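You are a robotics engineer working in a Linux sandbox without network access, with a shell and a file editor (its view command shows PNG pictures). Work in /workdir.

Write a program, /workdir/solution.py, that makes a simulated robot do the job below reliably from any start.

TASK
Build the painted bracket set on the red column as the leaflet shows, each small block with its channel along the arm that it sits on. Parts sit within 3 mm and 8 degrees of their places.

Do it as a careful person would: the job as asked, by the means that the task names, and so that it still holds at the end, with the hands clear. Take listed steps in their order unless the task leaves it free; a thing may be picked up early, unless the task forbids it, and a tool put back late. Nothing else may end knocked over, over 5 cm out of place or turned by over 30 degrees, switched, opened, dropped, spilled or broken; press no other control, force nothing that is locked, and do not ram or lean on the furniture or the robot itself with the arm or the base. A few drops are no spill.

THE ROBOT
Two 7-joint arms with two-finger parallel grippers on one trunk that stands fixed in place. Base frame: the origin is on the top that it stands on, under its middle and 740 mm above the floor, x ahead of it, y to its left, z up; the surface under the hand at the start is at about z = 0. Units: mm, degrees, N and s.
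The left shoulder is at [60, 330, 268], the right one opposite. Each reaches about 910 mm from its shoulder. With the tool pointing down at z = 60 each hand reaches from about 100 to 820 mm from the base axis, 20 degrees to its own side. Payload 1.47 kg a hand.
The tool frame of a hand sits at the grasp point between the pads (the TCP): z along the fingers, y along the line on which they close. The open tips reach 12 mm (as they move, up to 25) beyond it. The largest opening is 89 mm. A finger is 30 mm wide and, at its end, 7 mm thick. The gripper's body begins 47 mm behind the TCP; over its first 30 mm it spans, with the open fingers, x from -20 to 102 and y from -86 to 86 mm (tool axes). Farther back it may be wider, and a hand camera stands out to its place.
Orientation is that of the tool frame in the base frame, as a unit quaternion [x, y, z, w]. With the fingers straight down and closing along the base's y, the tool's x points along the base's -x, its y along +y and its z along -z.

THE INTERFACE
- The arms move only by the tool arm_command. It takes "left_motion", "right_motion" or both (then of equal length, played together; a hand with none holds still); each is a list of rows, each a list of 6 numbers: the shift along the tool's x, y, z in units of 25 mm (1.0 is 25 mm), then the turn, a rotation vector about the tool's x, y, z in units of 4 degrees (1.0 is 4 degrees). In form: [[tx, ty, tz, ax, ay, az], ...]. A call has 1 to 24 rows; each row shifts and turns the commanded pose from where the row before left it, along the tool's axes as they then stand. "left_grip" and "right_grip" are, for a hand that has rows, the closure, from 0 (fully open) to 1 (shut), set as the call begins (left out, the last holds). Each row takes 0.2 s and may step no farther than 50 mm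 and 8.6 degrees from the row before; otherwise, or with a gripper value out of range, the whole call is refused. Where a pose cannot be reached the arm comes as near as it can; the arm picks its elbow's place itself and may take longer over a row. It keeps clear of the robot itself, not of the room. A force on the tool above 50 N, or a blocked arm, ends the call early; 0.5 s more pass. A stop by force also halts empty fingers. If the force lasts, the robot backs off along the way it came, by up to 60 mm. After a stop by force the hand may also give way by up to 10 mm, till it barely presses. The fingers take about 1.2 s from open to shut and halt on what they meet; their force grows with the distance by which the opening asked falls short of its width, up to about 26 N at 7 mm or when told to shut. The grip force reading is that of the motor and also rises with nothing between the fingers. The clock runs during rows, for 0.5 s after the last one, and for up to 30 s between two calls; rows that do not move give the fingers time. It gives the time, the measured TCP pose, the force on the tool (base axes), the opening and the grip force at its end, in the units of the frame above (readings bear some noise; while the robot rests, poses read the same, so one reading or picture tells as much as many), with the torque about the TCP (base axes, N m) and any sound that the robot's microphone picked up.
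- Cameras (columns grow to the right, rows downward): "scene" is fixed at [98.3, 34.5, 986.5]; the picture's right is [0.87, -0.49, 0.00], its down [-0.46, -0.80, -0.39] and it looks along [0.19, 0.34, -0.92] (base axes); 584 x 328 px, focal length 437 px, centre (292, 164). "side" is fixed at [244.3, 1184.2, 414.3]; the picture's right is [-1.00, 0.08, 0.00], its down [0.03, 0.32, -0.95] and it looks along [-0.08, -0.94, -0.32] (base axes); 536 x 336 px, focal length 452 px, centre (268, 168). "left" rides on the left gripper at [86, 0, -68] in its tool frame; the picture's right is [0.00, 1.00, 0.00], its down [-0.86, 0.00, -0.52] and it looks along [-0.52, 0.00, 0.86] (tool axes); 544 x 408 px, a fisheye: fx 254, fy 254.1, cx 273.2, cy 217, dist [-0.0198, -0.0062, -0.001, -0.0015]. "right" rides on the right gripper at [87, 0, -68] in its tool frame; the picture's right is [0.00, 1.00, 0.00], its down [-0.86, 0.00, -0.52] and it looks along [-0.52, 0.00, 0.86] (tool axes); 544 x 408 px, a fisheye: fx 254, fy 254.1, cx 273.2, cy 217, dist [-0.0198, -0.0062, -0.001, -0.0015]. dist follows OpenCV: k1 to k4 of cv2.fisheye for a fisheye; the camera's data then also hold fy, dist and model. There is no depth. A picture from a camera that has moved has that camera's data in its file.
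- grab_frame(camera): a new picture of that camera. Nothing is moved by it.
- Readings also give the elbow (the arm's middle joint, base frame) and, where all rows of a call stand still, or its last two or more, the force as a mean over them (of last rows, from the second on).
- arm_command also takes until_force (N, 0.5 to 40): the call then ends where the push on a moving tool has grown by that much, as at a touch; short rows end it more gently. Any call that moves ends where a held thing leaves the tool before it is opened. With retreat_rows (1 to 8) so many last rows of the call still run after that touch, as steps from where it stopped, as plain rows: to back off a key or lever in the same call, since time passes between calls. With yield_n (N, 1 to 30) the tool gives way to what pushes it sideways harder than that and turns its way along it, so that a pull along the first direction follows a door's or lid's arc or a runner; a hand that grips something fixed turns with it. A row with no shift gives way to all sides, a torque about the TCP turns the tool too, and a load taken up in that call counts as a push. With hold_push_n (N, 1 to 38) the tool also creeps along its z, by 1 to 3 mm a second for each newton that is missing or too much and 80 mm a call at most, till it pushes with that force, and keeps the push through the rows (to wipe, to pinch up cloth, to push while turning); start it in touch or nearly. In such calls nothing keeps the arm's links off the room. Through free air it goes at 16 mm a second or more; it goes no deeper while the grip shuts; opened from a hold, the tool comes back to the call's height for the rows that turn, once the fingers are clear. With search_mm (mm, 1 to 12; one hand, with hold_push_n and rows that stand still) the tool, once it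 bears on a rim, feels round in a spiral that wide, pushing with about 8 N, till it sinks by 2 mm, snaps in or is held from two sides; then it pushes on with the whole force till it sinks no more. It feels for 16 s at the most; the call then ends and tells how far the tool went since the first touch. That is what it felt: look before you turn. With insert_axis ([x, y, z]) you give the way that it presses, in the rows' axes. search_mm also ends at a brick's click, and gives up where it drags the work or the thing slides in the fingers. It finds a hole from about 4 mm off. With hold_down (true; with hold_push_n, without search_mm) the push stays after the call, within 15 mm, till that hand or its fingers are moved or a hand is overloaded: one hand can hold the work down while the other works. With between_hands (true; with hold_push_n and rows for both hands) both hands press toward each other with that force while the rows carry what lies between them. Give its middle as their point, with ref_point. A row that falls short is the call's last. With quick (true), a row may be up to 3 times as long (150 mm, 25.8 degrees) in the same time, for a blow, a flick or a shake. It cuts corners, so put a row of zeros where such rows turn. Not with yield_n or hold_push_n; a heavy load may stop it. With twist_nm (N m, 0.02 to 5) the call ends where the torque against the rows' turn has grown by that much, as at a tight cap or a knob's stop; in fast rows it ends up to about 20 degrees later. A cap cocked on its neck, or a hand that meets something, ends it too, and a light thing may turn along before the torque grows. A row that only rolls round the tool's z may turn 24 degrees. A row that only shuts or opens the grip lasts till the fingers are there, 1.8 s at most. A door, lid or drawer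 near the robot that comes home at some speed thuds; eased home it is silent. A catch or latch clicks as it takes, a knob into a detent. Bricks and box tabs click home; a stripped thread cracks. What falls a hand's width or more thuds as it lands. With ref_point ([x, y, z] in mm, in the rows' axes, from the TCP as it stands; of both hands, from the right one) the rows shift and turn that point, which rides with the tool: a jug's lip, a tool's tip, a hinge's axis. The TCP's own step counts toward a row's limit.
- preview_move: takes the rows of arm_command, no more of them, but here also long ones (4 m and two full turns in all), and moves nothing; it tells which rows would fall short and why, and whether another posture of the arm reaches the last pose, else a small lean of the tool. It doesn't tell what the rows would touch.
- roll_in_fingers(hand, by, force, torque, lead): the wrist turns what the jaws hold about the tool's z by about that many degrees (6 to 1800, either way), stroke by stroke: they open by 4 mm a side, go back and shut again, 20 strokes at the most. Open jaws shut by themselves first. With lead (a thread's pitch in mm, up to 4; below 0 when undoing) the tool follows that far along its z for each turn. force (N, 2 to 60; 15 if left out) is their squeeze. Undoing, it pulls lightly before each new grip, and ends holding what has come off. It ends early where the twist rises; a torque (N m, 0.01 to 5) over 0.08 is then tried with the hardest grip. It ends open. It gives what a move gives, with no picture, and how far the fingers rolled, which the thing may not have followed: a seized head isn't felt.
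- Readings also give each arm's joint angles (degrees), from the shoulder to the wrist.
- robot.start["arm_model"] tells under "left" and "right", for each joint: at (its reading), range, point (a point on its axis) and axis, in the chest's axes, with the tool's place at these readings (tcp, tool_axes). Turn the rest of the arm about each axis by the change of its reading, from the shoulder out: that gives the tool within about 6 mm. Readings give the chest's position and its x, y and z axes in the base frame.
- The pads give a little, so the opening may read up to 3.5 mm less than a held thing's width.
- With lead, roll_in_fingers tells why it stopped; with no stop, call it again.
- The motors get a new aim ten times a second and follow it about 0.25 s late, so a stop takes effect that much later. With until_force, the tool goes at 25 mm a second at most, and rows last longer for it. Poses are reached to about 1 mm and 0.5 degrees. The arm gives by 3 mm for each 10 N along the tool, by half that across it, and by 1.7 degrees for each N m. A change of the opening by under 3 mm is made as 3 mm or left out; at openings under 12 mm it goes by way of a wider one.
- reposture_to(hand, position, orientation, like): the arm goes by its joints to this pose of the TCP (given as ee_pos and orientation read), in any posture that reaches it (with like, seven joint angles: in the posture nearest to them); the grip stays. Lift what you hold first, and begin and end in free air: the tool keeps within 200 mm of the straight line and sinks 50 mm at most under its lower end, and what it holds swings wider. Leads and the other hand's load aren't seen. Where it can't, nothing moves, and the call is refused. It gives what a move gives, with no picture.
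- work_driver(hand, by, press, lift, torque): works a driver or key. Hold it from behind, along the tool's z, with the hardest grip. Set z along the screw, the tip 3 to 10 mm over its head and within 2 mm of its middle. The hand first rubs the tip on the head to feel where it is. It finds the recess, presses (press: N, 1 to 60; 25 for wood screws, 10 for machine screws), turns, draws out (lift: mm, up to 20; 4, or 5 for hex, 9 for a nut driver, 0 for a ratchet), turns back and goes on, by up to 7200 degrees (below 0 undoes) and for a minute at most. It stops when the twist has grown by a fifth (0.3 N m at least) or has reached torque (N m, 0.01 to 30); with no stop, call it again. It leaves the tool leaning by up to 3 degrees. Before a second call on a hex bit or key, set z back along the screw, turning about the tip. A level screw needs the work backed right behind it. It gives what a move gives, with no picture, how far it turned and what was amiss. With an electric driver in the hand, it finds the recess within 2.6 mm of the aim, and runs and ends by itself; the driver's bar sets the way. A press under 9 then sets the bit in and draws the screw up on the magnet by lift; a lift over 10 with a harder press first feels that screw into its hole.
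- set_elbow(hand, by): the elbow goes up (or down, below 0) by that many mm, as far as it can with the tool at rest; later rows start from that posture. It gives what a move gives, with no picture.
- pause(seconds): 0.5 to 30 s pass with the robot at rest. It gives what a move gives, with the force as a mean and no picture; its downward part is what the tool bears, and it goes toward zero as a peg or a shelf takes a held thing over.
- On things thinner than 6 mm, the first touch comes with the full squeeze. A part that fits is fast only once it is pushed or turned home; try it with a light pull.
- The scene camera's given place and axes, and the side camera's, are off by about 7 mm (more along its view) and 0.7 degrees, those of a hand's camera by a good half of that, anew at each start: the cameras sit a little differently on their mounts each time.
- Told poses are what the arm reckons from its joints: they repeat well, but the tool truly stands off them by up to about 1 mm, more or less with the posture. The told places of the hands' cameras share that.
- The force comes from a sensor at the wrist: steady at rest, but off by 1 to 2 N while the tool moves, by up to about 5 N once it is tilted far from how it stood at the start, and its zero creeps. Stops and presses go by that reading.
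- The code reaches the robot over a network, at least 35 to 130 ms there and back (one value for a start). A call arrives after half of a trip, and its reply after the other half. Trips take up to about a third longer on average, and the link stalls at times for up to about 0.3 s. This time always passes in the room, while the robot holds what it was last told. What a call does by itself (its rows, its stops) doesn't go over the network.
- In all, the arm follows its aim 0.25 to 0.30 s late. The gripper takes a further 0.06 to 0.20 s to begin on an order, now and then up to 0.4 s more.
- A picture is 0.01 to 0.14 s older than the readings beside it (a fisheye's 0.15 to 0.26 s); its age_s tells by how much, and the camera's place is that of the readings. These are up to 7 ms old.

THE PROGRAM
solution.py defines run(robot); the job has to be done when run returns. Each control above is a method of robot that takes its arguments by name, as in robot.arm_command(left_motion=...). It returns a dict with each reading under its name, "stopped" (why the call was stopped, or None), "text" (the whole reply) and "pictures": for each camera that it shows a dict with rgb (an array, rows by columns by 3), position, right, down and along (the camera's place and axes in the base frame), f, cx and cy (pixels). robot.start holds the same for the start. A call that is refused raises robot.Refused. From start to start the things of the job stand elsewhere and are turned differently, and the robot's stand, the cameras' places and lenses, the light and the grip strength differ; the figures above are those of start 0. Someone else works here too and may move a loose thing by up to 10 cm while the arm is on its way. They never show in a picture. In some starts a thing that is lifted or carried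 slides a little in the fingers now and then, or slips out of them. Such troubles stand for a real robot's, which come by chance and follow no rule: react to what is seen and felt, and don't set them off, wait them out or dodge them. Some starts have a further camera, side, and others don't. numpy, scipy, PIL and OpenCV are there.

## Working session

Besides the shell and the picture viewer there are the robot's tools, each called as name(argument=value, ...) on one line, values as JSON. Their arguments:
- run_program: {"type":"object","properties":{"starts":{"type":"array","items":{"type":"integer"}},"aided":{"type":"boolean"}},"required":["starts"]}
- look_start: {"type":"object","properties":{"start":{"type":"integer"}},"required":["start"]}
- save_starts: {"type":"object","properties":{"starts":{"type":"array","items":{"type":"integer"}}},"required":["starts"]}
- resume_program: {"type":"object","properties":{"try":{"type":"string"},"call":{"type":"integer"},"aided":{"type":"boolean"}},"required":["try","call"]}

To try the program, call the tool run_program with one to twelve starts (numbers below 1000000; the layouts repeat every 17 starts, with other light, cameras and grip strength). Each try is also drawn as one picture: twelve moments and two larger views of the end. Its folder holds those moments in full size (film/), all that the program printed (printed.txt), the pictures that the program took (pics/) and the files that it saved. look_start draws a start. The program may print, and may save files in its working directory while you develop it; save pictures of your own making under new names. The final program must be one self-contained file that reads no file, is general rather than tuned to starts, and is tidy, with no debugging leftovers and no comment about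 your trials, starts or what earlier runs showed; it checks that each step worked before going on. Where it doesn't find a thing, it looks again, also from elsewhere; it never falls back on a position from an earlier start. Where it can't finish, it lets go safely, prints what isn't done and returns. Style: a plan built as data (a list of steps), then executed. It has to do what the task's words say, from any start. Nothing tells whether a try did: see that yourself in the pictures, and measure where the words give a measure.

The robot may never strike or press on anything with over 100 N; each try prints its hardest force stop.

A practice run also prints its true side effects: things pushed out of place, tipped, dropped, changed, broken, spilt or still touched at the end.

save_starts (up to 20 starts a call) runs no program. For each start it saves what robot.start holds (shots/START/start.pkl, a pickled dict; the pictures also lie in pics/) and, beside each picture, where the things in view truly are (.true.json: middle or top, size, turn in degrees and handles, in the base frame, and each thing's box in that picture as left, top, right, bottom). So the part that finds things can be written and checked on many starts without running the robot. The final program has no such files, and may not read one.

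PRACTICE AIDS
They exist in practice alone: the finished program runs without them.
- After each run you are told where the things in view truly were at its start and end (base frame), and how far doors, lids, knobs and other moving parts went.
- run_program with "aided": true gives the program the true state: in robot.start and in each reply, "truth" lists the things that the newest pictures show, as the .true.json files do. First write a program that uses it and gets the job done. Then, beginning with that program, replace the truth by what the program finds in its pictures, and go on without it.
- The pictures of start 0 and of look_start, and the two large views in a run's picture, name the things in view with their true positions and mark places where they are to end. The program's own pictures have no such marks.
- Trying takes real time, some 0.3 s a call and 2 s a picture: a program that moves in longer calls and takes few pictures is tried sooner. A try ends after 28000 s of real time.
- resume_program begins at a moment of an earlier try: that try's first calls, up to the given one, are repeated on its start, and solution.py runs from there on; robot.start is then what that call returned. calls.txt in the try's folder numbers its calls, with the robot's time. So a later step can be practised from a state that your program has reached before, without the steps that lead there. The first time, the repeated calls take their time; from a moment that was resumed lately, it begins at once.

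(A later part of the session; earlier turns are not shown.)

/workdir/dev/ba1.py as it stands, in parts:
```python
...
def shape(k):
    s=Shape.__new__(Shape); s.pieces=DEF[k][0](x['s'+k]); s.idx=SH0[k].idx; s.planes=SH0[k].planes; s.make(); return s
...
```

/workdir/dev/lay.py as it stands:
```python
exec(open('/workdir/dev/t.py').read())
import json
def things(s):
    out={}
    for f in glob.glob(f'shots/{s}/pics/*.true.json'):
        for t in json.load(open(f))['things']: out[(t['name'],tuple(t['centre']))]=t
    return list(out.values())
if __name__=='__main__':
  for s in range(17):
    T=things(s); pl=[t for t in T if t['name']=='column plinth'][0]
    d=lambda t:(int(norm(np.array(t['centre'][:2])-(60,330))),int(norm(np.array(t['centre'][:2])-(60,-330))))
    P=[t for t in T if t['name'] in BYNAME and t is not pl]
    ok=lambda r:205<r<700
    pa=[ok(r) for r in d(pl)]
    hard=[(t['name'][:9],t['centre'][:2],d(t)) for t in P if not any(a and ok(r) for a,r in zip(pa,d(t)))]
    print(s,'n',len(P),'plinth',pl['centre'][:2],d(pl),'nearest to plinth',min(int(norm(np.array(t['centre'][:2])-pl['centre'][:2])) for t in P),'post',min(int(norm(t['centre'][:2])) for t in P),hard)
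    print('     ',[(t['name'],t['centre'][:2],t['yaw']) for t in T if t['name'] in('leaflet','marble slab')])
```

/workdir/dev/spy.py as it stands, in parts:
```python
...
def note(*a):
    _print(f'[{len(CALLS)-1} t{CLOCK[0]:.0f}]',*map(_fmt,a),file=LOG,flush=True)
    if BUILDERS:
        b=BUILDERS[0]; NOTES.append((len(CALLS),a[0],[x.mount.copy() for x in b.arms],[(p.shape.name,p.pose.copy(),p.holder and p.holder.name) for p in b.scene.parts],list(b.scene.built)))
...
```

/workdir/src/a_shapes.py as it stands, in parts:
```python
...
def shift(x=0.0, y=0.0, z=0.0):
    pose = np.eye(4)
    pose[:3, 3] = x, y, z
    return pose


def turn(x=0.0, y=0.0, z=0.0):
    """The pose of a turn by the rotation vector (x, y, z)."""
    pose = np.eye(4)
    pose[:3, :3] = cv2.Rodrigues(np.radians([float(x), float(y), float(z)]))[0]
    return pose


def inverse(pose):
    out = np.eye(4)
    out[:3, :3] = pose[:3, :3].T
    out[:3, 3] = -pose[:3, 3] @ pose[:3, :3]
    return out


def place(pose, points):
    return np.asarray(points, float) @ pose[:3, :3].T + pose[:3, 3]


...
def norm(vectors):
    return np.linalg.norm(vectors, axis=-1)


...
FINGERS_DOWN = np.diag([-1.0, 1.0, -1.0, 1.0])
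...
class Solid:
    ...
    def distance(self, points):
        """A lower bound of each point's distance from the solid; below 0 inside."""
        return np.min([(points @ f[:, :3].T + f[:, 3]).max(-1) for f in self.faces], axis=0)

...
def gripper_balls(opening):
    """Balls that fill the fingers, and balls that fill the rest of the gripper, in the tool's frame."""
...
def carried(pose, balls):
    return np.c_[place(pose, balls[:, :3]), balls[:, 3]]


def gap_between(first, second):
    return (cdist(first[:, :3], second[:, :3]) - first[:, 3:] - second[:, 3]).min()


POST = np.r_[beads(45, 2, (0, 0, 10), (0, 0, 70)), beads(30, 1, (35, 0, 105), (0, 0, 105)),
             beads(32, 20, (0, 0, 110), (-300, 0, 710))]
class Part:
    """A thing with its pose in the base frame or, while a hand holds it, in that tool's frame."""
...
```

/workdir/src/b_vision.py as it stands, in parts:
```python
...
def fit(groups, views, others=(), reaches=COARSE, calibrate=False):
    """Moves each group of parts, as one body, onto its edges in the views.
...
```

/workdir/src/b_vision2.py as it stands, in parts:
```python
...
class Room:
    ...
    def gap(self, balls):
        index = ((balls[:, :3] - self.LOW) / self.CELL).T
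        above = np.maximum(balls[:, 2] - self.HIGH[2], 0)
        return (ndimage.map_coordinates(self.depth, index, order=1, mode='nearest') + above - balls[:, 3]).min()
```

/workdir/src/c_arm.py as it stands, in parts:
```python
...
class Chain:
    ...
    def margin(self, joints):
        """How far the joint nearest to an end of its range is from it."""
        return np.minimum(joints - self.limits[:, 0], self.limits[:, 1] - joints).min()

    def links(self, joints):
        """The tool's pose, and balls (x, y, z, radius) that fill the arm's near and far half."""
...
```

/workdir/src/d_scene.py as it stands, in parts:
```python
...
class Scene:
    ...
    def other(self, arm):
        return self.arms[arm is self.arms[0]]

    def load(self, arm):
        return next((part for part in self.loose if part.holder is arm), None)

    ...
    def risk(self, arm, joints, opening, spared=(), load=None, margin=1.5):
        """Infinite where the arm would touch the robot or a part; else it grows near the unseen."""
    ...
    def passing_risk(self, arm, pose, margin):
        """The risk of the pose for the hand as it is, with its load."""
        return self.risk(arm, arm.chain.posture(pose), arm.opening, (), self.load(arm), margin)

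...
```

```bash
cd /workdir && cat src/d_scene.py dev/spy.py dev/t.py dev/build.sh dev/n.sh
```

```text
# ---------------------------------------------------------------- planning

Grip = namedtuple('Grip', 'hold width cost')
Choice = namedtuple('Choice', 'cost part arm grip direct')

# For each shape: its width between the pads, and (offset along it, height of the tips, cost).
FINGER_PLACES = {
    CAP: (56, [(0, 10, 0)]),
    BLOCK: (30, [(0, 3.3, 0)]),
    SHORT_GREEN: (18, [(0, 16.5, 0), (28, 16.5, 1), (-28, 16.5, 1), (46, 8, 2), (-46, 8, 2)]),
    SHORT_BLUE: (18, [(28, 16.5, 0), (-28, 16.5, 0), (46, 8, 1.5), (-46, 8, 1.5)]),
    LONG_GREEN: (18, [(0, 14, 0), (28, 23, 1), (-28, 23, 1), (60, 18, 3), (-60, 18, 3)]),
    LONG_BLUE: (18, [(28, 23, 0), (-28, 23, 0), (60, 18, 3), (-60, 18, 3)]),
}
TILTS = (0, -12, 12, -20, 20, -25, 25, -30, 30, -35, 35, 45)
OPEN_TO_TAKE, OPEN_TO_LEAVE = 20, 10
RELAY_COST = 6


def grips(part):
    """The ways to hold a part, cheapest first. A hold is the tool's pose in the part's frame."""
    width, places = FINGER_PLACES[part.shape]
    ways = []
    for (along, height, cost), yaw, tilt in itertools.product(places, range(0, 360, 90 if width > 20 else 180), TILTS):
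        rise = 15.5 * math.sin(math.radians(abs(tilt)))
        hold = (shift(along, 0, height + rise) @ turn(z=yaw) @ FINGERS_DOWN @ turn(y=tilt)
                @ shift(z=-finger_reach(width)))
        if height + 2 * rise < part.shape.high[2] + 5:
            ways.append(Grip(hold, width, cost + abs(tilt) / 10))
    return sorted(ways, key=lambda grip: grip.cost)


def alike(shape, pose):
    """The poses in which the shape looks the same as in this one."""
    return [pose @ turn(z=yaw) for yaw in range(0, 360, shape.period)]


def backed(pose, distance):
    return pose @ shift(z=-distance)


class Scene:
    """What is known of the table, and which ways the arms can take over it."""

    def __init__(self, arms):
        self.arms, self.room = arms, Room()
        self.loose, self.built, self.foreseen = [], {}, []
        self.outline = None
        self.failures = []

    @property
    def parts(self):
        return self.loose + list(self.built.values())

    @property
    def column(self):
        return self.built['column']

    def besides(self, part):
        return [other for other in self.parts if other is not part]

    def other(self, arm):
        return self.arms[arm is self.arms[0]]

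    def load(self, arm):
        return next((part for part in self.loose if part.holder is arm), None)

    @contextmanager
    def foreseeing(self, shape):
        """Counts all as built that comes before the last part of that shape. Gives that part's place."""
        last = max(i for i, step in enumerate(PLAN) if step.shape is shape)
        self.foreseen = [Part(step.shape, self.column.pose @ step.place)
                         for step in PLAN[:last] if step.name not in self.built]
        try:
            yield self.column.pose @ PLAN[last].place
        finally:
            self.foreseen = []

    def map_room(self, views):
        """Notes the room that the views show to be free, and the stretch of table that the kit lies on."""
        shoulders = [arm.chain.shoulder for arm in self.arms]
        stands = [beads(63, 6, shoulder * (1, 1, 0), shoulder) for shoulder in shoulders]
        self.room.carve(views, self.parts, np.vstack([POST[:6], *stands]))
        corners = [place(part.pose, part.shape.corners) for part in self.parts]
        self.outline = ConvexHull(np.vstack(corners + shoulders)[:, :2])

    def risk(self, arm, joints, opening, spared=(), load=None, margin=1.5):
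        """Infinite where the arm would touch the robot or a part; else it grows near the unseen."""
        if joints is None:
            return math.inf
        tool, near, far = arm.chain.links(joints)
        fingers, body = (carried(tool, balls) for balls in gripper_balls(round(opening)))
        outer = np.r_[fingers, body]
        if load:
            points = place(tool @ load.pose, load.shape.points[::8])
            fingers = np.r_[fingers, np.c_[points, np.zeros(len(points))]]
        moving = np.r_[fingers, body, far]
        gaps = [gap_between(outer, near) - 28, gap_between(np.r_[fingers, body], near) - 10,
                gap_between(moving, POST) - 14, gap_between(moving, self.other(arm).resting_space)]
        moving[:, 3] += np.r_[np.full(len(fingers), margin), np.full(len(body) + len(far), max(margin, 4))]
        gaps.append((moving[:, 2] - moving[:, 3]).min())
        for part in self.parts + self.foreseen:
            if part.holder is None and part not in spared:
                close = moving[norm(moving[:, :3] - part.middle) < part.shape.radius + moving[:, 3] + 5]
                if len(close):
                    gaps.append((part.shape.distance(place(inverse(part.pose), close[:, :3])) - close[:, 3]).min())
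        if min(gaps) < 0:
            return math.inf
        return (max(0, 5 - self.room.gap(moving)) / 5 + max(0, 20 - arm.chain.margin(joints)) / 30
                + (max(0, 18 - min(gaps[:4])) / 9) ** 2 + max(0, 65 - joints[3]) / 15)

    def passing_risk(self, arm, pose, margin):
        """The risk of the pose for the hand as it is, with its load."""
        return self.risk(arm, arm.chain.posture(pose), arm.opening, (), self.load(arm), margin)

    def work_risk(self, arm, pose, opening, spared=()):
        """The risk of coming to the pose along the fingers."""
        risk = 0
        for distance in (0, 22, 45):
            if risk < math.inf:
                risk = max(risk, self.risk(arm, arm.chain.posture(backed(pose, distance)), opening, spared))
        return risk

    def best_hold(self, arm, poses, grip, spared=()):
        """Of these poses of a held part, the one that is safest to set it down in, with its risk."""
        return min(((self.work_risk(arm, pose @ grip.hold, grip.width + OPEN_TO_LEAVE, spared), pose)
                    for pose in poses), key=lambda entry: entry[0])

    def choose(self, candidates, goal, limit=math.inf):
        """Which part to take, with which arm and how, to bring it to the goal or at least nearer."""
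        best = Choice(limit, None, None, None, False)
        for rank, part in enumerate(candidates):
            for grip, arm in itertools.product(grips(part), self.arms):
                pose = part.pose @ grip.hold
                cost = grip.cost + 8 * rank + sum(5 for failed in self.failures if norm(difference(pose, failed)) < 12)
                if cost < best.cost:
                    cost += self.work_risk(arm, pose, grip.width + OPEN_TO_TAKE, [part])
                if cost < best.cost:
                    onward = self.best_hold(arm, alike(part.shape, goal), grip, [part])[0]
                    cost += min(onward + grip.cost, RELAY_COST)
                    if cost < best.cost:
                        cost += self.way_up(arm, backed(pose, 45), 300, grip.width + OPEN_TO_TAKE, None)[0]
                    if cost < best.cost:
                        best = Choice(cost, part, arm, grip, onward + grip.cost < RELAY_COST)
        return best if best.part else None

    def clearing(self, arm, grip, goal):
        """A free place on the table to set the held part down, from which it can be taken to the goal."""
        shape = self.load(arm).shape
        low, high = self.outline.min_bound, self.outline.max_bound
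        grid = np.array(list(itertools.product(*(np.arange(a, b, 25) for a, b in zip(low, high)), [0])))
        grid = grid[np.argsort(norm(grid - arm.pose[:3, 3]))]
        standing = [other for other in self.parts if other.holder is None]
        for limit in (1.5, RELAY_COST, math.inf):
            for middle, yaw in itertools.product(grid, range(0, 360, 45)):
                pose = shift(*middle) @ turn(z=yaw)
                points = place(pose, shape.points[::8])
                if ((points[:, :2] @ self.outline.equations[:, :2].T + self.outline.equations[:, 2]).max() < 0
                        and self.room.gap(np.c_[points, np.zeros(len(points))]) > 20
                        and gap_between(np.c_[points, np.zeros(len(points))], POST) > 30
                        and all(other.shape.distance(place(inverse(other.pose), points)).min() > 25 for other in standing)
                        and self.best_hold(arm, [pose], grip)[0] < limit
                        and (limit == math.inf or self.choose([Part(shape, pose)], goal, limit))):
                    return pose
        raise Trouble(f'there is no free place for the {shape.name}')

    def way_up(self, arm, pose, height, opening, load):
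        """The safest pose at that height that a straight way joins with this one, with its risk."""
        chain, best = arm.chain, (math.inf, None)
        above = raised(pose, height - pose[2, 3])
        distance, bearing = chain.polar(pose)[:2]
        outward = turn(z=bearing)[:3, 0] * (np.clip(distance, 280, 560) - distance)
        slant = pose[:3, 2] * (-150, -150, 0)
        offsets = [(0, 0, 0), outward, slant, (70, 0, 0), (150, 0, 0), (100, 120, 0), (100, -120, 0), (-100, 0, 0)]
        for extra, offset in enumerate(offsets):
            via = shift(*offset) @ above
            risk = 0.05 * extra + self.risk(arm, chain.posture(via), opening, (), load, 20)
            for step in line(pose, via, 20)[1:-1]:
                if risk < best[0]:
                    risk = max(risk, 0.3 * self.risk(arm, chain.posture(step), opening, (), load))
            if risk < best[0]:
                best = (risk, via)
        return best

    def route(self, arm, goal, opening, load=None):
        """The poses on a clear way to the goal, no higher than need be: up, and round the shoulder."""
        chain, best = arm.chain, (math.inf, None)
        lowest = max(125, arm.aim[2, 3], goal[2, 3])
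        for height in np.arange(lowest, max(lowest, 380) + 1, 35):
            detour = (height - lowest) / 200
            if detour >= best[0]:
                break
            risks, ends = zip(*(self.way_up(arm, end, height, opening, load) for end in (arm.aim, goal)))
            if max(risks) + detour >= best[0]:
                continue
            first, last = (chain.polar(end) for end in ends)
            count = math.ceil(max(2, abs(last[0] - first[0]) / 220, abs(last[1] - first[1]) / 60))
            for bulge in (0, 70, 140, -70):
                vias = [chain.from_polar(first + (last - first) * share + (bulge * (0 < share < 1), 0, 0, 0, 0, 0))
                        for share in np.linspace(0, 1, count + 1)]
                risk = detour + abs(bulge) / 500 + max(*risks, self.swing_risk(arm, vias, opening, load))
                if risk < best[0]:
                    best = (risk, vias)
                if risk < detour + max(risks) + 0.1:
                    break
        if best[1] is None:
            raise Trouble(f'the {arm.name} arm has no clear way')
        return best[1]

    def swing_risk(self, arm, vias, opening, load):
        """The risk of going through the poses joint by joint."""
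        postures, risk = [arm.chain.posture(via) for via in vias], 0
        if any(joints is None for joints in postures):
            return math.inf
        for first, last in zip(postures, postures[1:]):
            change = last - first
            for share in np.linspace(0, 1, 2 + int(np.abs(change).max() / 15 + np.abs(change[:4]).max() / 4)):
                if risk < math.inf:
                    risk = max(risk, self.risk(arm, first + change * share, opening, (), load, 20))
        return risk

import pickle, time
np.set_printoptions(precision=2,suppress=True,linewidth=250)
BYNAME={'column plinth':COLUMN,'large cap block':CAP,'small block':BLOCK,'short green arm':SHORT_GREEN,'short blue arm':SHORT_BLUE,'long green arm':LONG_GREEN,'long blue arm':LONG_BLUE}
def truthparts(T): return [Part(BYNAME[t['name']],shift(*t['centre'][:2],0)@turn(z=t['yaw'])) for t in T if t['name'] in BYNAME]
_print=print
CALLS=[]; NOTES=[]; LOG=open('notes.txt','w'); BUILDERS=[]; CLOCK=[0]
def _fmt(a): return f'{a:.2f}' if isinstance(a,float) else '['+' '.join(map(_fmt,a))+']' if isinstance(a,(list,tuple)) else str(a)
def note(*a):
    _print(f'[{len(CALLS)-1} t{CLOCK[0]:.0f}]',*map(_fmt,a),file=LOG,flush=True)
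    if BUILDERS:
        b=BUILDERS[0]; NOTES.append((len(CALLS),a[0],[x.mount.copy() for x in b.arms],[(p.shape.name,p.pose.copy(),p.holder and p.holder.name) for p in b.scene.parts],list(b.scene.built)))
def note_truth(arm,scene):
    T=arm.readings.get('truth')
    if T: note('  truth',[(t['name'][:8],t['centre'],t['yaw'],t['tilt']) for t in T if t['centre'][2]>100 and t['name'] in BYNAME][-3:])
def probe(*a): pass
def note_held(arm,part):
    m=place(arm.pose,part.middle); T=[t for t in arm.readings.get('truth') or [] if BYNAME.get(t['name']) is part.shape]
    if T:
        t=min(T,key=lambda t:norm(t['centre']-m)); note('  true held',arm.pose[:3,:3].T@(t['centre']-m),'tilt',t['tilt'],'mine',lean_of(arm.pose@part.pose))
def note_all(arm,scene):
    for t in arm.readings.get('truth') or []:
        if t['name'] in BYNAME and not any(p.shape is BYNAME[t['name']] and norm(p.middle-t['centre'])<5 for p in scene.parts): note('  UNKNOWN',t['name'],t['centre'],t['yaw'],t['tilt'],t['foot_top_z'])
_init=Builder.__init__
def _init2(s,r): _init(s,r); BUILDERS.append(s)
Builder.__init__=_init2
class Spy:
    def __init__(s,r): s.r=r; s.start=r.start; s.Refused=r.Refused; CALLS.append(('start',{},dict(r.start)))
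    def __getattr__(s,n):
        def f(**k):
            try: out=getattr(s.r,n)(**k)
            except s.Refused as e: CALLS.append((n,k,{'refused':str(e)})); note('REFUSED',n,str(e)); raise
            CALLS.append((n,k,dict(out))); CLOCK[0]=out.get('clock',CLOCK[0])
            extra=[l for l in out['text'].split('\n') if not l.startswith(('clock','left_','right_','chest','picture','left joints','right joints'))]
            if n!='grab_frame' and extra and not (len(extra)==1 and 'until_force' in k and 'force on the tool changed' in extra[0]): note('  text',n,extra)
            return out
        return f
def print(*a,**k):
    _print(*a,**k)
    if 'file' not in k: note('PRINT',*a)
def spied(fn):
    def run(robot):
        t0=time.process_time()
        try: fn(Spy(robot))
        finally:
            pickle.dump((CALLS,NOTES),open('log.pkl','wb')); _print('calls',len(CALLS),'pictures',sum(c[0]=='grab_frame' for c in CALLS),'cpu',round(time.process_time()-t0))
    return run
run=spied(run)
import glob, pickle, numpy as np
np.set_printoptions(precision=2,suppress=True,linewidth=170)
for _f in sorted(glob.glob('/workdir/src/*.py')): exec(compile(open(_f).read(),_f,'exec'))
from PIL import Image
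def note(*a): pass
class FakeArm:
    def __init__(s,name): s.name=name; s.mount=np.zeros(6)
def rdpose(rd,h):
    T=np.eye(4); T[:3,:3]=Rotation.from_quat(rd[h+'_orientation']).as_matrix(); T[:3,3]=rd[h+'_ee_pos']; return T
def mkview(pic,rd,arm):
    arm.pose=rdpose(rd,arm.name); arm.opening=rd[arm.name+'_grip_width']; return View(pic,arm)
def draw(v,parts,S=4,crop=None,gain=1.6):
    im=cv2.resize(np.clip(v.rgb*gain,0,255).astype(np.uint8),None,fx=S,fy=S,interpolation=cv2.INTER_CUBIC); U=[]
    for p in parts:
        t=Trace(v,p,parts); u=(v.project(place(v.pose_of(p),t.points))+.5)*S-.5; U.append(u)
        for a in u: cv2.circle(im,(int(round(a[0])),int(round(a[1]))),1 if S>2 else 0,(255,0,255),-1)
    if crop:
        U=np.vstack(U); c=(U.min(0)+U.max(0))/2; r=(U.max(0)-U.min(0)).max()/2+25
        im=cv2.resize(cv2.getRectSubPix(im,(int(2*r),int(2*r)),tuple(c)),(crop,crop),interpolation=cv2.INTER_AREA)
    return im[::-1,::-1] if v.arm else im
def mont(ims,n=3,name='/workdir/v/a.png'):
    h=max(i.shape[0] for i in ims); w=max(i.shape[1] for i in ims)
    W=np.zeros((h*((len(ims)+n-1)//n),w*min(n,len(ims)),3),np.uint8)
    for j,i in enumerate(ims): W[(j//n)*h:(j//n)*h+i.shape[0],(j%n)*w:(j%n)*w+i.shape[1]]=i
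    Image.fromarray(W).save(name)
BYNAME={'column plinth':COLUMN,'large cap block':CAP,'small block':BLOCK,'short green arm':SHORT_GREEN,'short blue arm':SHORT_BLUE,'long green arm':LONG_GREEN,'long blue arm':LONG_BLUE}
def truthparts(T): return [Part(BYNAME[t['name']],shift(*t['centre'][:2],0)@turn(z=t['yaw'])) for t in T if t['name'] in BYNAME]
def loadviews(run):
    C,N=pickle.load(open(f'/workdir/runs/{run}/log.pkl','rb')); rd={}; AR={n:FakeArm(n) for n in ('left','right')}; V=[]; T={}
    for i,(n,k,r) in enumerate(C):
        rd.update(r)
        for t in r.get('truth',[]) or []: T[(t['name'],tuple(np.round(np.array(t['centre'])/8)))]=t
        if n=='grab_frame':
            c=k['camera']; v=mkview(r['pictures'][c],rd,AR[c]) if c in AR else View(r['pictures'][c]); v.call=i; v.rd=dict(rd); V.append(v)
    return V,C,N,list(T.values())
SURV=[f'013_start{s}' for s in (17,18,19,20,21,22,24,26,28,31,32,33)]
SH={s.name:s for s in BYNAME.values()}
def loadrun(run):
    V,C,N,T=loadviews(run); return {v.call:v for v in V},C,N
def state(N,V,call,tag=None):
    """parts and mounts as of the first note at or after the call"""
    n=[x for x in N if x[0]-1>=call and (tag is None or x[1]==tag)][0]; AR={v.arm.name:v.arm for v in V.values() if v.arm}
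    for k,m in zip(('left','right'),n[2]):
        if k in AR: AR[k].mount=m.copy()
    return [Part(SH[a],b.copy(),AR[h] if h else None) for a,b,h in n[3]]
def show(v,p,P,S=5,crop=560,gain=1.6):
    t=Trace(v,p,P); t.search(1.5); im=cv2.resize(np.clip(v.rgb*gain,0,255).astype(np.uint8),None,fx=S,fy=S,interpolation=cv2.INTER_CUBIC)
    U=(v.project(place(v.pose_of(p),t.points))+.5)*S-.5
    for u,c,o,w in zip(U,t.clear,t.offsets,t.share): cv2.circle(im,(int(round(u[0])),int(round(u[1]))),1,(255,0,0) if c<=.2 else (0,255,255) if abs(o)>=.8 else (255,255,255),-1)
    c=(U.min(0)+U.max(0))/2; r=(U.max(0)-U.min(0)).max()/2+6*S
    return cv2.resize(cv2.getRectSubPix(im,(int(2*r),int(2*r)),tuple(c)),(crop,crop),interpolation=cv2.INTER_AREA)[::-1,::-1]
#!/bin/bash
# build.sh [final | extra files...]
cd /workdir
if [ "$1" = final ]; then cat src/*.py | grep -v '#D$' > solution.py; else cat src/*.py dev/spy.py "$@" > solution.py; fi
python3 -m py_compile solution.py && wc -l solution.py; rm -rf __pycache__
#!/bin/bash
# n.sh run [pattern]
grep -v "rated\|  truth" /workdir/runs/$1/notes.txt | awk '/ prepare /{f=1} f' | grep -E "${2:-.}" | sed 's/  */ /g; s/\[ /[/g' | cut -c1-${W:-200}
```

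```bash
cd /workdir && cat src/e_job.py dev/plan.py
```

```text
# ---------------------------------------------------------------- keeping track of things

# Where each hand looks from: distance and bearing from its shoulder, and the camera's side.
LOOKOUTS = [(400, 65, -100), (400, 25, 100), (560, 15, 0), (420, -15, -100), (560, -30, 0), (400, -50, 100)]
MORE_LOOKOUTS = [(320, -60, -60), (540, -50, 110), (300, -10, 30), (560, -5, -110), (300, 35, -40), (520, 50, 110)]


def nearest(poses, pose):
    return min(poses, key=lambda other: norm(difference(other, pose)))


class Scout:
    """Moves the arms over the table and keeps the scene in line with what their cameras show."""

    def __init__(self, robot):
        readings = dict(robot.start)
        self.arms = [Arm(robot, name, readings) for name in ('left', 'right')]
        self.scene = Scene(self.arms)

    def travel(self, arm, goal):
        """Brings a hand to the goal on a clear way, once the other one is at rest."""
        scene, other = self.scene, self.scene.other(arm)
        if norm(difference(other.aim, other.rest)) > 10 and goal is not arm.rest:
            self.travel(other, other.rest)
        change = difference(goal, arm.aim)
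        if norm(change[:3]) > 120 or norm(change[3:]) > 25 or any(
                scene.passing_risk(arm, pose, 1.5) == math.inf for pose in line(arm.aim, goal, 20)):
            first, *vias = scene.route(arm, goal, arm.opening, scene.load(arm))
            arm.move(first)
            for via in vias:
                arm.swing(via)
        arm.move(goal, 25)

    def pictures(self, arm, pose):
        """Two pictures from different places, the last one from the pose."""
        heading = yaw_of(pose @ turn(x=180))
        sides = [shift(*place(turn(z=heading + direction), (60, 0, height))) @ pose
                 for height in (5, 40) for direction in (180, 135, -135, 90, -90, 0)]
        risks = [self.scene.passing_risk(arm, side, 6) + 0.2 * rank for rank, side in enumerate(sides)]
        views = []
        for stand in ([sides[np.argmin(risks)]] if min(risks) < math.inf else []) + [pose]:
            self.travel(arm, stand)
            views.append(arm.look())
        return views

    def survey(self, lookouts):
        """Pictures of the whole table by both hands."""
        views = []
        for arm, (distance, bearing, roll) in itertools.product(self.arms, lookouts):
            with suppress(Trouble):
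                self.travel(arm, arm.chain.from_polar([distance, bearing * arm.side, 340, 0, 0, roll * arm.side]))
                views.append(arm.look())
        return views

    def look_around(self, arm, point, height, rolls=(-110, 0, 110)):
        """Pictures from over the point, with the camera on different sides."""
        distance, bearing = arm.chain.polar(shift(*point))[:2]
        views = []
        for roll in rolls:
            for up, out in itertools.product((0, 50, 100, 150), (0, -90, 90)):
                pose = arm.chain.from_polar([np.clip(distance + out, 250, 600), bearing, height + up, 0, 0, roll])
                if self.scene.passing_risk(arm, pose, 25) < 1:
                    self.travel(arm, pose)
                    views.append(arm.look())
                    break
        return views

    def prepare(self):
        """Finds the column and the parts, maps the free room and calibrates the hand cameras."""
        scene, views = self.scene, []
        for arm in self.arms:
            arm.move(raised(arm.aim, max(0, 350 - arm.aim[2, 3])))
            self.travel(arm, arm.rest)
        for lookouts in (LOOKOUTS, MORE_LOOKOUTS):
            views += self.survey(lookouts)
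            calibrate([Part(shape, lying(shape, spot)) for shape in KIT for spot in spots(views, shape, TABLE, 700)],
                      views, (10, 8, 6, 4, 3, 2))
            for column in discover(COLUMN, 1, views, [], TABLE, 750):
                column.pose = nearest(alike(COLUMN, column.pose), shift(*column.pose[:3, 3]) @ ACROSS)
                scene.built, scene.loose = {'column': column}, []
                for shape in KIT:
                    scene.loose += discover(shape, self.missing(shape), views, scene.parts, column.middle, 520)
            if scene.built and not any(map(self.missing, KIT)):
                break
        if not scene.built:
            raise Trouble('the column is not in sight')
        scene.map_room(views)
        for arm in self.arms[::-1]:
            views += self.look_around(arm, scene.column.middle, 190)
        agreement = calibrate(scene.parts, views, (3, 2, 1.5, 1.5))
        self.update(views, scene.column.middle, 600)
        note('prepare', agreement, [arm.mount for arm in self.arms], len(scene.loose), len(views))  #D
        scene.map_room(views)

    def missing(self, shape):
        return sum(step.shape is shape for step in PLAN) - sum(part.shape is shape for part in self.scene.parts)

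    def confirm(self, part, views):
        """Fits a loose part anew. Tells whether the views show it about where it was."""
        doubt = (4, 4, 1, 0.1, 0.1, 4) if part.foot < 100 else (3, 3, 2, 3, 3, 3)
        agreement, fitted = best_fit(part.shape, [part.pose], views, self.scene.besides(part), doubt, COARSE)
        note('confirm', part.shape.name, agreement, fitted and difference(fitted.pose, part.pose))  #D
        if agreement > SURE:
            part.pose = fitted.pose
        return agreement > SURE

    def showing(self, part, views):
        """The nearest views in which little of the part is hidden."""
        corners, others = place(part.pose, part.shape.corners), self.scene.besides(part)
        return [view for view in nearest_views(views, part.middle, 4, others) if view.shows(corners, others).mean() > 0.6]

    def update(self, views, middle, radius):
        """Brings what is known of the loose parts near middle in line with the views."""
        scene, doubtful = self.scene, []
        for part in scene.loose:
            if part.holder is None and norm(part.middle[:2] - middle[:2]) < radius:
                showing = self.showing(part, views)
                if showing and not self.confirm(part, showing):
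                    doubtful.append((part, painted_share(part, showing, scene.parts)))
        for part, _ in doubtful:
            scene.loose.remove(part)
        for shape in filter(self.missing, KIT):
            scene.loose += discover(shape, self.missing(shape), views, scene.parts, middle, radius + 100)
        for part, painted in doubtful:
            if painted > 0.7 and self.missing(part.shape) and not any(overlap(other, part) for other in scene.loose):
                scene.loose.append(part)

    def follow_column(self, views):
        """Fits the column, with what is built on it, anew. Tells whether the views show it about where it was."""
        built = list(self.scene.built.values())
        fitted = [Part(part.shape, part.pose) for part in built]
        agreement, = fit([(fitted, (3, 3, 1, 0.05, 0.05, 2))], views, self.scene.loose)
        note('column', agreement, difference(fitted[0].pose, built[0].pose))  #D
        if agreement > SURE:
            for part, twin in zip(built, fitted):
                part.pose = twin.pose
        return agreement > SURE

    def find_column(self, arm):
        """Looks for the column, which may have been moved with all that is built on it."""
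        scene = self.scene
        views = self.look_around(arm, scene.column.middle, 300)
        for lookouts in ((), LOOKOUTS):
            views += self.survey(lookouts)
            if self.follow_column(nearest_views(views, scene.column.middle, 3)):
                return
            for found in discover(COLUMN, 1, views, [], scene.column.middle, 200):
                change = nearest(alike(COLUMN, found.pose), scene.column.pose) @ inverse(scene.column.pose)
                for part in scene.built.values():
                    part.pose = change @ part.pose
                return
        raise Trouble('the column is not in sight')

    def search(self, arm, point):
        """Looks round the point, and then farther, for the parts whose place is not known."""
        scene = self.scene
        views = self.look_around(arm, point, 240)
        self.update(views, point, 250)
        for lookouts in (LOOKOUTS, MORE_LOOKOUTS):
            if any(map(self.missing, KIT)):
                views += self.survey(lookouts)
                self.update(views, scene.column.middle, 600)
        note_all(arm, self.scene)  #D


# ---------------------------------------------------------------- building

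# Where a part is tried when it does not go in at once: along the camera's view and across it.
FEELERS = [[(0, 0), (0.8, 0), (-0.8, 0), (0, 0.7), (0, -0.7)],
           [(0, 0), (1.5, 0), (-1.5, 0), (0.8, 0.7), (0.8, -0.7), (-0.8, 0.7), (-0.8, -0.7)]]
PLAY = np.array([0.2, 0.2, 0.5, 0, 0, 0.3])
STEADY = (0.6, 0.6, 0.3, 0.1, 0.1, 1)


class Builder(Scout):
    """Carries out the steps of the plan."""

    def __init__(self, robot):
        super().__init__(robot)
        self.arm, self.grip, self.weighed = self.arms[0], None, set()

    def goal_of(self, step):
        """Where the step's part fits into its guides, drawn toward its true place as far as the play allows."""
        guides = [(self.scene.built[name], PLACES[name]) for name in step.guides]
        planned = np.vstack([place(pose, part.shape.corners) for part, pose in guides])
        actual = np.vstack([place(part.pose, part.shape.corners) for part, _ in guides])
        a, b = ((points - points.mean(0))[:, :2] @ (1, 1j) for points in (planned, actual))
        goal = shift(*actual.mean(0)) @ turn(z=np.angle(np.vdot(a, b), deg=True)) @ shift(*-planned.mean(0)) @ step.place
        return nudged(goal, difference(self.scene.column.pose @ step.place, goal).clip(-PLAY, PLAY))

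    def sight(self, part):
        """Brings the open hand over a part, and makes sure of its place and of what lies round it."""
        scene, arm = self.scene, self.arm
        for _ in range(3):
            expected = part.pose
            views = self.pictures(arm, backed(part.pose @ self.grip.hold, 40))
            if not self.confirm(part, views):
                scene.loose.remove(part)
                raise Trouble(f'the {part.shape.name} is no longer in its place')
            if norm(difference(part.pose, expected)) < 8:
                break
        known = len(scene.loose)
        self.update(views, part.middle, 170)
        if len(scene.loose) < known or part not in scene.loose:
            raise Trouble(f'something near the {part.shape.name} is no longer in its place')

    def take(self, choice):
        """Grips the chosen part and lifts it."""
        scene, part, arm, grip = self.scene, choice.part, choice.arm, choice.grip
        self.arm, self.grip = arm, grip
        scene.failures.append(part.pose @ grip.hold)
        arm.grip(grip.width + OPEN_TO_TAKE)
        self.sight(part)
        pose, rise = part.pose @ grip.hold, 8 if part.foot < 100 else 40
        if scene.work_risk(arm, pose, grip.width + OPEN_TO_TAKE, [part]) == math.inf:
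            raise Trouble(f'the {part.shape.name} cannot be gripped that way')
        arm.move(backed(pose, 30), 10)
        arm.go(line(arm.aim, pose, 5) + [pose], until_force=10)
        arm.grip(0)
        note('gripped', arm.opening, difference(arm.pose, pose))  #D
        if abs(arm.opening - grip.width) > 4:
            raise Trouble(f'the fingers did not close on the {part.shape.name}')
        scene.failures.pop()
        part.pose, part.holder = inverse(arm.pose) @ part.pose, arm
        arm.move(raised(arm.aim, rise), 4)
        arm.move(backed(arm.aim, 37), 13)
        self.check_hold([arm.look()])

    def check_hold(self, views):
        """Fits the held part anew, as it may have slid or turned between the pads."""
        part = self.scene.load(self.arm)
        others, reaches = self.scene.besides(part), (4, 3, 2, 1.5, 1.5)
        steady = Part(part.shape, part.pose, self.arm)
        best = (fit([([steady], (2, 0.5, 0.4, 0.5, 1, 0.5))], views, others, reaches)[0] + 0.07, steady)
        first = best[0] - 0.07  #D
        for x, z, pitch in itertools.product((0, -4, 4, -9, 9), (0, 4), (0, -8, 8)) if best[0] < 0.9 else ():
            slid = Part(part.shape, shift(x, 0, z + 20) @ turn(y=pitch) @ shift(z=-20) @ part.pose, self.arm)
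            agreement, = fit([([slid], (3, 0.5, 2, 0.5, 4, 0.5))], views[-1:], others, reaches)
            best = max(best, (agreement, slid), key=lambda entry: entry[0])
        note('hold', first, best[0], 'steady' if best[1] is steady else 'SLID', difference(best[1].pose, part.pose))  #D
        if best[0] < SURE:
            raise Trouble(f'the {part.shape.name} does not sit in the fingers as it should')
        part.pose = best[1].pose
        note_held(self.arm, part)  #D

    def let_go(self):
        arm, part = self.arm, self.scene.load(self.arm)
        part.pose, part.holder = arm.pose @ part.pose, None
        arm.grip(self.grip.width + OPEN_TO_LEAVE)
        arm.move(backed(arm.aim, 10), 5)
        arm.move(backed(arm.aim, 35), 12)

    def set_down(self, rest):
        """Sets the held part on the table in that pose."""
        arm, part = self.arm, self.scene.load(self.arm)
        pose = rest @ inverse(part.pose)
        self.travel(arm, raised(backed(pose, 30), 15))
        arm.move(raised(pose, 12), 10)
        arm.play(line(arm.aim, raised(pose, -4), 2), until_force=5)
        self.let_go()
        part.pose = rest

    def line_up(self, step):
        """Brings the held part over its place and measures both by sight. Returns the part's goal."""
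        scene, arm, part = self.scene, self.arm, self.scene.load(self.arm)
        for _ in range(3):
            risk, goal = scene.best_hold(arm, alike(part.shape, self.goal_of(step)), self.grip)
            if risk == math.inf:
                break
            views = self.pictures(arm, raised(goal @ inverse(part.pose), step.rim + 25))
            self.check_hold(views)
            if self.follow_column(views):
                agreement = fit([([scene.built[name]], STEADY) for name in step.guides], views, scene.parts, (2, 1.5, 1.5))
                note('guides', agreement)  #D
                return nearest(alike(part.shape, self.goal_of(step)), goal)
            self.find_column(arm)
        raise Trouble(f'the {step.name} cannot be lined up with its place')

    def lower(self, step, goal, feelers):
        """Lowers the held part by feel, at and around its goal. Tells whether it went in."""
        arm = self.arm
        pose = goal @ inverse(self.scene.load(arm).pose)
        heading = turn(z=yaw_of(pose @ turn(x=180)))
        arm.move(raised(pose, step.rim + 4), 10)
        for along, across in feelers:
            arm.settle(shift(*place(heading, (along, across, step.rim + 3))) @ pose)
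            stop = arm.play(line(arm.aim, raised(arm.aim, pose[2, 3] - arm.aim[2, 3] - 1), 2), until_force=6)
            note('down', (along, across), difference(arm.pose, pose), arm.readings[arm.name + '_force'], stop and stop[:25])  #D
            if abs(arm.opening - self.grip.width) > 4 or 'left the tool' in (stop or ''):
                raise Trouble(f'the {step.name} slipped out of the fingers')
            if arm.pose[2, 3] - pose[2, 3] < 2.2:
                return True
        arm.move(raised(pose, step.rim + 25), 6)
        return False

    def seat(self, step):
        """Fits the held part into its place, lets go and checks that it sits there."""
        scene, arm, part = self.scene, self.arm, self.scene.load(self.arm)
        if not any(self.lower(step, self.line_up(step), feelers) for feelers in FEELERS):
            raise Trouble(f'the {step.name} does not go in')
        self.let_go()
        scene.loose.remove(part)
        part.pose = nearest(alike(part.shape, part.pose), self.goal_of(step))
        scene.built[step.name] = part
        self.verify(step, self.pictures(arm, arm.aim))
        note_truth(arm, scene)  #D

    def verify(self, step, views):
        """Measures a built part. One that is off its place counts as loose again, one that is gone as missing."""
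        scene, part, goal = self.scene, self.scene.built[step.name], self.goal_of(step)
        others = scene.besides(part)
        agreement, = fit([([part], (1, 1, 1, 1, 1, 1))], views, others, (3, 2, 1.5, 1.5))
        first = agreement  #D
        if agreement < 0.75:
            poses = [raised(goal, height) @ turn(y=pitch) for height in (step.rim / 2, step.rim) for pitch in (0, -8, 8)]
            perched, twin = best_fit(part.shape, poses, views, others, (3, 3, 3, 5, 5, 4), COARSE)
            if perched > max(agreement + 0.1, SURE):
                agreement, part.pose = perched, twin.pose
        error = difference(part.pose, goal)
        note('after', first, agreement, error, 'to column', difference(inverse(scene.column.pose @ step.place) @ part.pose, np.eye(4)))  #D
        if agreement < 0.4 or norm(error[:3]) > 2.5 or norm(error[3:]) > 6:
            del scene.built[step.name]
            scene.loose += [part] if agreement > SURE else []
            raise Trouble(f'the {step.name} does not sit in its place')

    def make_room(self):
        """Moves aside each part that would be hard to reach once more is built."""
        scene = self.scene
        for part in [part for part in scene.loose if part not in self.weighed and part.foot < 100]:
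            with scene.foreseeing(part.shape) as goal:
                later = scene.choose([part], goal)
            choice = scene.choose([part], goal, later.cost - 5.5 if later else math.inf)
            if choice:
                note('===== aside', part.shape.name, choice.arm.name, round(choice.cost, 1), later and later.cost, part.pose[:3, 3], choice.arm.chain.polar(part.pose @ choice.grip.hold))  #D
                self.take(choice)
                with scene.foreseeing(part.shape):
                    rest = scene.clearing(self.arm, self.grip, goal)
                self.set_down(rest)
            self.weighed.add(part)

    def carry_out(self, step):
        """Brings a part of the step's kind to its place, or to where it can be taken there."""
        scene, goal = self.scene, self.goal_of(step)
        candidates = sorted((part for part in scene.loose if part.shape is step.shape),
                            key=lambda part: norm(part.middle[:2] - scene.column.middle[:2]))
        choice = scene.choose(candidates, goal)
        if not choice:
            raise Trouble(f'no {step.shape.name} is within reach')
        note('=====', step.name, choice.arm.name, round(choice.cost, 1), choice.direct, choice.part.pose[:3, 3], choice.arm.chain.polar(choice.part.pose @ choice.grip.hold))  #D
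        self.take(choice)
        if choice.direct:
            self.seat(step)
        else:
            self.set_down(scene.clearing(self.arm, self.grip, goal))

    def empty_hand(self, goal):
        """Sets down what the hand still holds, opens it and draws it back."""
        arm, part = self.arm, self.scene.load(self.arm)
        if part:
            arm.grip(0)
            if abs(arm.opening - self.grip.width) < 4:
                arm.move(raised(arm.aim, 10), 5)
                return self.set_down(self.scene.clearing(arm, self.grip, goal))
            self.scene.loose.remove(part)
        if self.grip:
            arm.grip(max(arm.opening, self.grip.width + OPEN_TO_LEAVE))
            arm.play(line(arm.aim, backed(arm.aim, 30), 10))

    def undone(self, plan):
        return [step for step in plan if step.name not in self.scene.built]

    def execute(self, plan):
        """Works on the first step that is not done, till all are; after a setback it looks round first."""
        tries, setback = Counter(), False
        while self.undone(plan):
            step = self.undone(plan)[0]
            tries[step.name] += 1
            if tries[step.name] > TRIES:
                raise Trouble(f'the {step.name} could not be set in its place')
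            try:
                if setback:
                    point = self.arm.pose[:3, 3]
                    self.empty_hand(self.goal_of(step))
                    self.search(self.arm, point)
                setback = False
                self.make_room()
                self.carry_out(step)
            except Trouble as trouble:
                print(f'Setback at the {step.name}: {trouble}')
                setback = True

    def stand_back(self):
        """Lets go of what is still held and brings both hands clear."""
        with suppress(Trouble):
            if self.scene.load(self.arm):
                self.empty_hand(self.goal_of(self.undone(PLAN)[0]))
        for arm in self.arms:
            with suppress(Trouble):
                self.travel(arm, arm.rest)


def run(robot):
    builder = Builder(robot)
    try:
        builder.prepare()
        builder.execute(PLAN)
    except Trouble as trouble:
        print(f'Giving up: {trouble}')
    builder.stand_back()
    undone = [step.name for step in builder.undone(PLAN)]
    print(f'Not done: {", ".join(undone)}' if undone else 'The bracket set is built.')
exec(open('/workdir/dev/lay.py').read().split("if __name__")[0])
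import time,sys,os
os.chdir('/workdir')
def setup(s):
    st=pickle.load(open(f'shots/{s}/start.pkl','rb')); rd=dict(st)
    arms=[Arm(None,n,rd) for n in ('left','right')]; S=Scene(arms); P=truthparts(things(s))
    S.room.depth=S.room.depth*0+500.
    col=[p for p in P if p.shape is COLUMN][0]; S.built['column']=col; S.loose=[p for p in P if p is not col]
    col.pose=nearest(alike(COLUMN,col.pose),shift(*col.pose[:3,3])@ACROSS)
    S.outline=ConvexHull(np.vstack([place(p.pose,p.shape.corners)[:,:2] for p in P]+[a.chain.shoulder[:2] for a in arms]))
    for a in arms: a.aim=a.rest
    return S,arms,col
def simulate(S,col,steps,quiet=4):
    out=[]
    for step in steps:
        for part in [p for p in S.loose if not hasattr(p,'mv')]:
            with S.foreseeing(part.shape) as goal: later=S.choose([part],goal)
            part.mv=1
            if True:
                c=S.choose([part],goal,later.cost-5.5 if later else math.inf)
                if c:
                    A=c.arm; S.other(A).aim=S.other(A).rest; g=part.pose@c.grip.hold; S.route(A,backed(g,40),c.grip.width+20); A.aim=backed(g,45); part.mv=1
                    part.pose=inverse(c.grip.hold); part.holder=A
                    with S.foreseeing(part.shape):
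                        to=S.clearing(A,c.grip,goal)
                    S.route(A,raised(backed(to@c.grip.hold,30),15),c.grip.width,part)
                    part.pose=to; part.holder=None; A.aim=backed(to@c.grip.hold,45); out.append(f'ASIDE({part.shape.name[:7]} {A.name[0]}{c.cost:.1f} {later and round(later.cost)} {to[:2,3].round()})')
        goal=col.pose@step.place
        for k in range(5):
            c=S.choose(sorted([p for p in S.loose if p.shape is step.shape],key=lambda p:norm(p.middle[:2]-col.middle[:2])),goal)
            if not c: out.append(step.name+':NONE'); return out
            A=c.arm; S.other(A).aim=S.other(A).rest; g=c.part.pose@c.grip.hold; txt=f'{step.name[:7]}{step.name[-2:]}:{A.name[0]}{c.cost:.1f}'; loud=c.cost>quiet
            try:
                v=S.route(A,backed(g,40),c.grip.width+20); A.aim=backed(g,45)
                c.part.pose=inverse(c.grip.hold); c.part.holder=A
                if c.direct: to=S.best_hold(A,alike(step.shape,goal),c.grip)[1]
                else: to=S.clearing(A,c.grip,goal); txt+='R'
                v=S.route(A,raised(to@c.grip.hold,60),c.grip.width,c.part)
            except Trouble as e: txt+=' '+str(e)+str((c.part.holder is not None,g[:3,3].round(),A.chain.polar(g).round(),A.chain.polar(A.aim).round())); to=goal; loud=True
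            if loud: out.append(txt)
            c.part.pose=to; c.part.holder=None; A.aim=backed(to@c.grip.hold,45)
            if c.direct: S.loose.remove(c.part); S.built[step.name]=c.part; break
    return out
if __name__=='__main__':
  for s in range(int(sys.argv[1]),17,2):
    S,arms,col=setup(s); t0=time.time(); out=simulate(S,col,PLAN); print(s,round(time.time()-t0),' '.join(out),flush=True)
```

```bash
cd /workdir && python3 - <<'EOF'
import re
p='src/d_scene.py'; s=open(p).read()
s=s.replace("# For each shape: its width between the pads, and (offset along it, height of the tips, cost).","# For each shape: its width between the pads, and (offset toward the camera, height of the tips, cost).")
s=s.replace("LONG_GREEN: (18, [(0, 14, 0), (28, 23, 1), (-28, 23, 1), (60, 18, 3), (-60, 18, 3)]),","LONG_GREEN: (18, [(0, 14, 0), (28, 23, 1), (60, 18, 3), (-60, 18, 3)]),")
s=s.replace("LONG_BLUE: (18, [(28, 23, 0), (-28, 23, 0), (60, 18, 3), (-60, 18, 3)]),","LONG_BLUE: (18, [(28, 23, 0), (60, 18, 3), (-60, 18, 3)]),")
s=s.replace("hold = (shift(along, 0, height + rise) @ turn(z=yaw) @ FINGERS_DOWN @ turn(y=tilt)","hold = (turn(z=yaw) @ shift(-along, 0, height + rise) @ FINGERS_DOWN @ turn(y=tilt)")
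old=s[s.index("    def risk(self"):s.index("    def passing_risk")]
new='''    def risk(self, arm, joints, opening, spared=(), load=None, margin=0.0):
        """Infinite where the arm would touch the robot or a part; else it grows near them and near the unseen."""
        if joints is None:
            return math.inf
        tool, near, far = arm.chain.links(joints)
        fingers, body = (carried(tool, balls) for balls in gripper_balls(round(opening)))
        outer = np.r_[fingers, body]
        if load:
            points = place(tool @ load.pose, load.shape.points[::8])
            fingers = np.r_[fingers, np.c_[points, np.zeros(len(points))]]
        moving = np.r_[fingers, body, far]
        to_robot = min(gap_between(outer, near) - 28, gap_between(np.r_[fingers, body], near) - 10,
                       gap_between(moving, POST) - 14, gap_between(moving, self.other(arm).resting_space))
        moving[:, 3] += margin + np.r_[np.full(len(fingers), 0.3), np.full(len(body) + len(far), 2.0)]
        to_things = (moving[:, 2] - moving[:, 3]).min()
        for part in self.parts + self.foreseen:
            if part.holder is None and part not in spared:
                close = moving[norm(moving[:, :3] - part.middle) < part.shape.radius + moving[:, 3] + 5]
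                if len(close):
                    gaps = part.shape.distance(place(inverse(part.pose), close[:, :3])) - close[:, 3]
                    to_things = min(to_things, gaps.min())
        if min(to_robot, to_things) < 0:
            return math.inf
        return (max(0, 5 - self.room.gap(moving)) / 5 + max(0, 20 - arm.chain.margin(joints)) / 30
                + (max(0, 18 - to_robot) / 9) ** 2 + max(0, 2 - to_things) * 1.5 + max(0, 65 - joints[3]) / 15)

'''
s=s.replace(old,new)
s=s.replace("opening, (), load, 20)","opening, (), load, 18)")
open(p,'w').write(s)
p='src/e_job.py'; s=open(p).read()
s=s.replace("scene.passing_risk(arm, pose, 1.5) == math.inf","scene.passing_risk(arm, pose, 1) == math.inf")
old=s[s.index("        steady = Part(part.shape, part.pose, self.arm)"):s.index("        note('hold'")]
new='''        steady = Part(part.shape, part.pose, self.arm)
        best = (fit([([steady], (2, 0.5, 0.4, 0.5, 1, 0.5))], views, others, reaches)[0] + 0.07, steady)
        first = best[0] - 0.07  #D
        for x, z, pitch in itertools.product((0, -4, 4, -9, 9), (0, 4), (0, -8, 8)) if best[0] < 0.9 else ():
            slid = Part(part.shape, shift(x, 0, z + 20) @ turn(y=pitch) @ shift(z=-20) @ part.pose, self.arm)
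            agreement, = fit([([slid], (3, 0.5, 2, 0.5, 4, 0.5))], views, others, reaches)
            best = max(best, (agreement, slid), key=lambda entry: entry[0])
'''
s=s.replace(old,new)
open(p,'w').write(s)
EOF
export OMP_NUM_THREADS=1; (python3 dev/plan.py 0 > /tmp/p0.txt 2>&1 &  python3 dev/plan.py 1 > /tmp/p1.txt 2>&1; wait); cat /tmp/p0.txt /tmp/p1.txt | sort -n | cut -c1-420
```

```text
0 7 ASIDE(small b l4.6 None [335. 595.])
1 6 lower b 3:l5.8 upper b 2:l6.0
2 8 long grrm:l5.6 upper b 3:r2.8 the right arm has no clear way(False, array([114., 153.,  31.]), array([486.,  84.,  31.,   2., -12.,   9.]), array([330., -85., 350.,   0.,  -0.,  -0.]))
3 7 
4 6 
5 6 long grrm:l5.6
6 6 
7 7 ASIDE(small b l7.0 None [170. 670.]) lower b 4:l4.4 upper b 2:l5.6
8 6 
9 6 
10 7 lower b 3:r4.1
11 9 lower b 2:l7.2 lower b 4:l4.5 upper b 2:l4.5
12 6 upper b 1:l4.8
13 6 upper b 3:l4.3
14 6 long grrm:r6.4
15 7 lower b 3:l6.6
16 7 lower b 4:l5.8 upper b 2:r4.3
```

```bash
cd /workdir && dev/build.sh
```

```text
1532 solution.py
```

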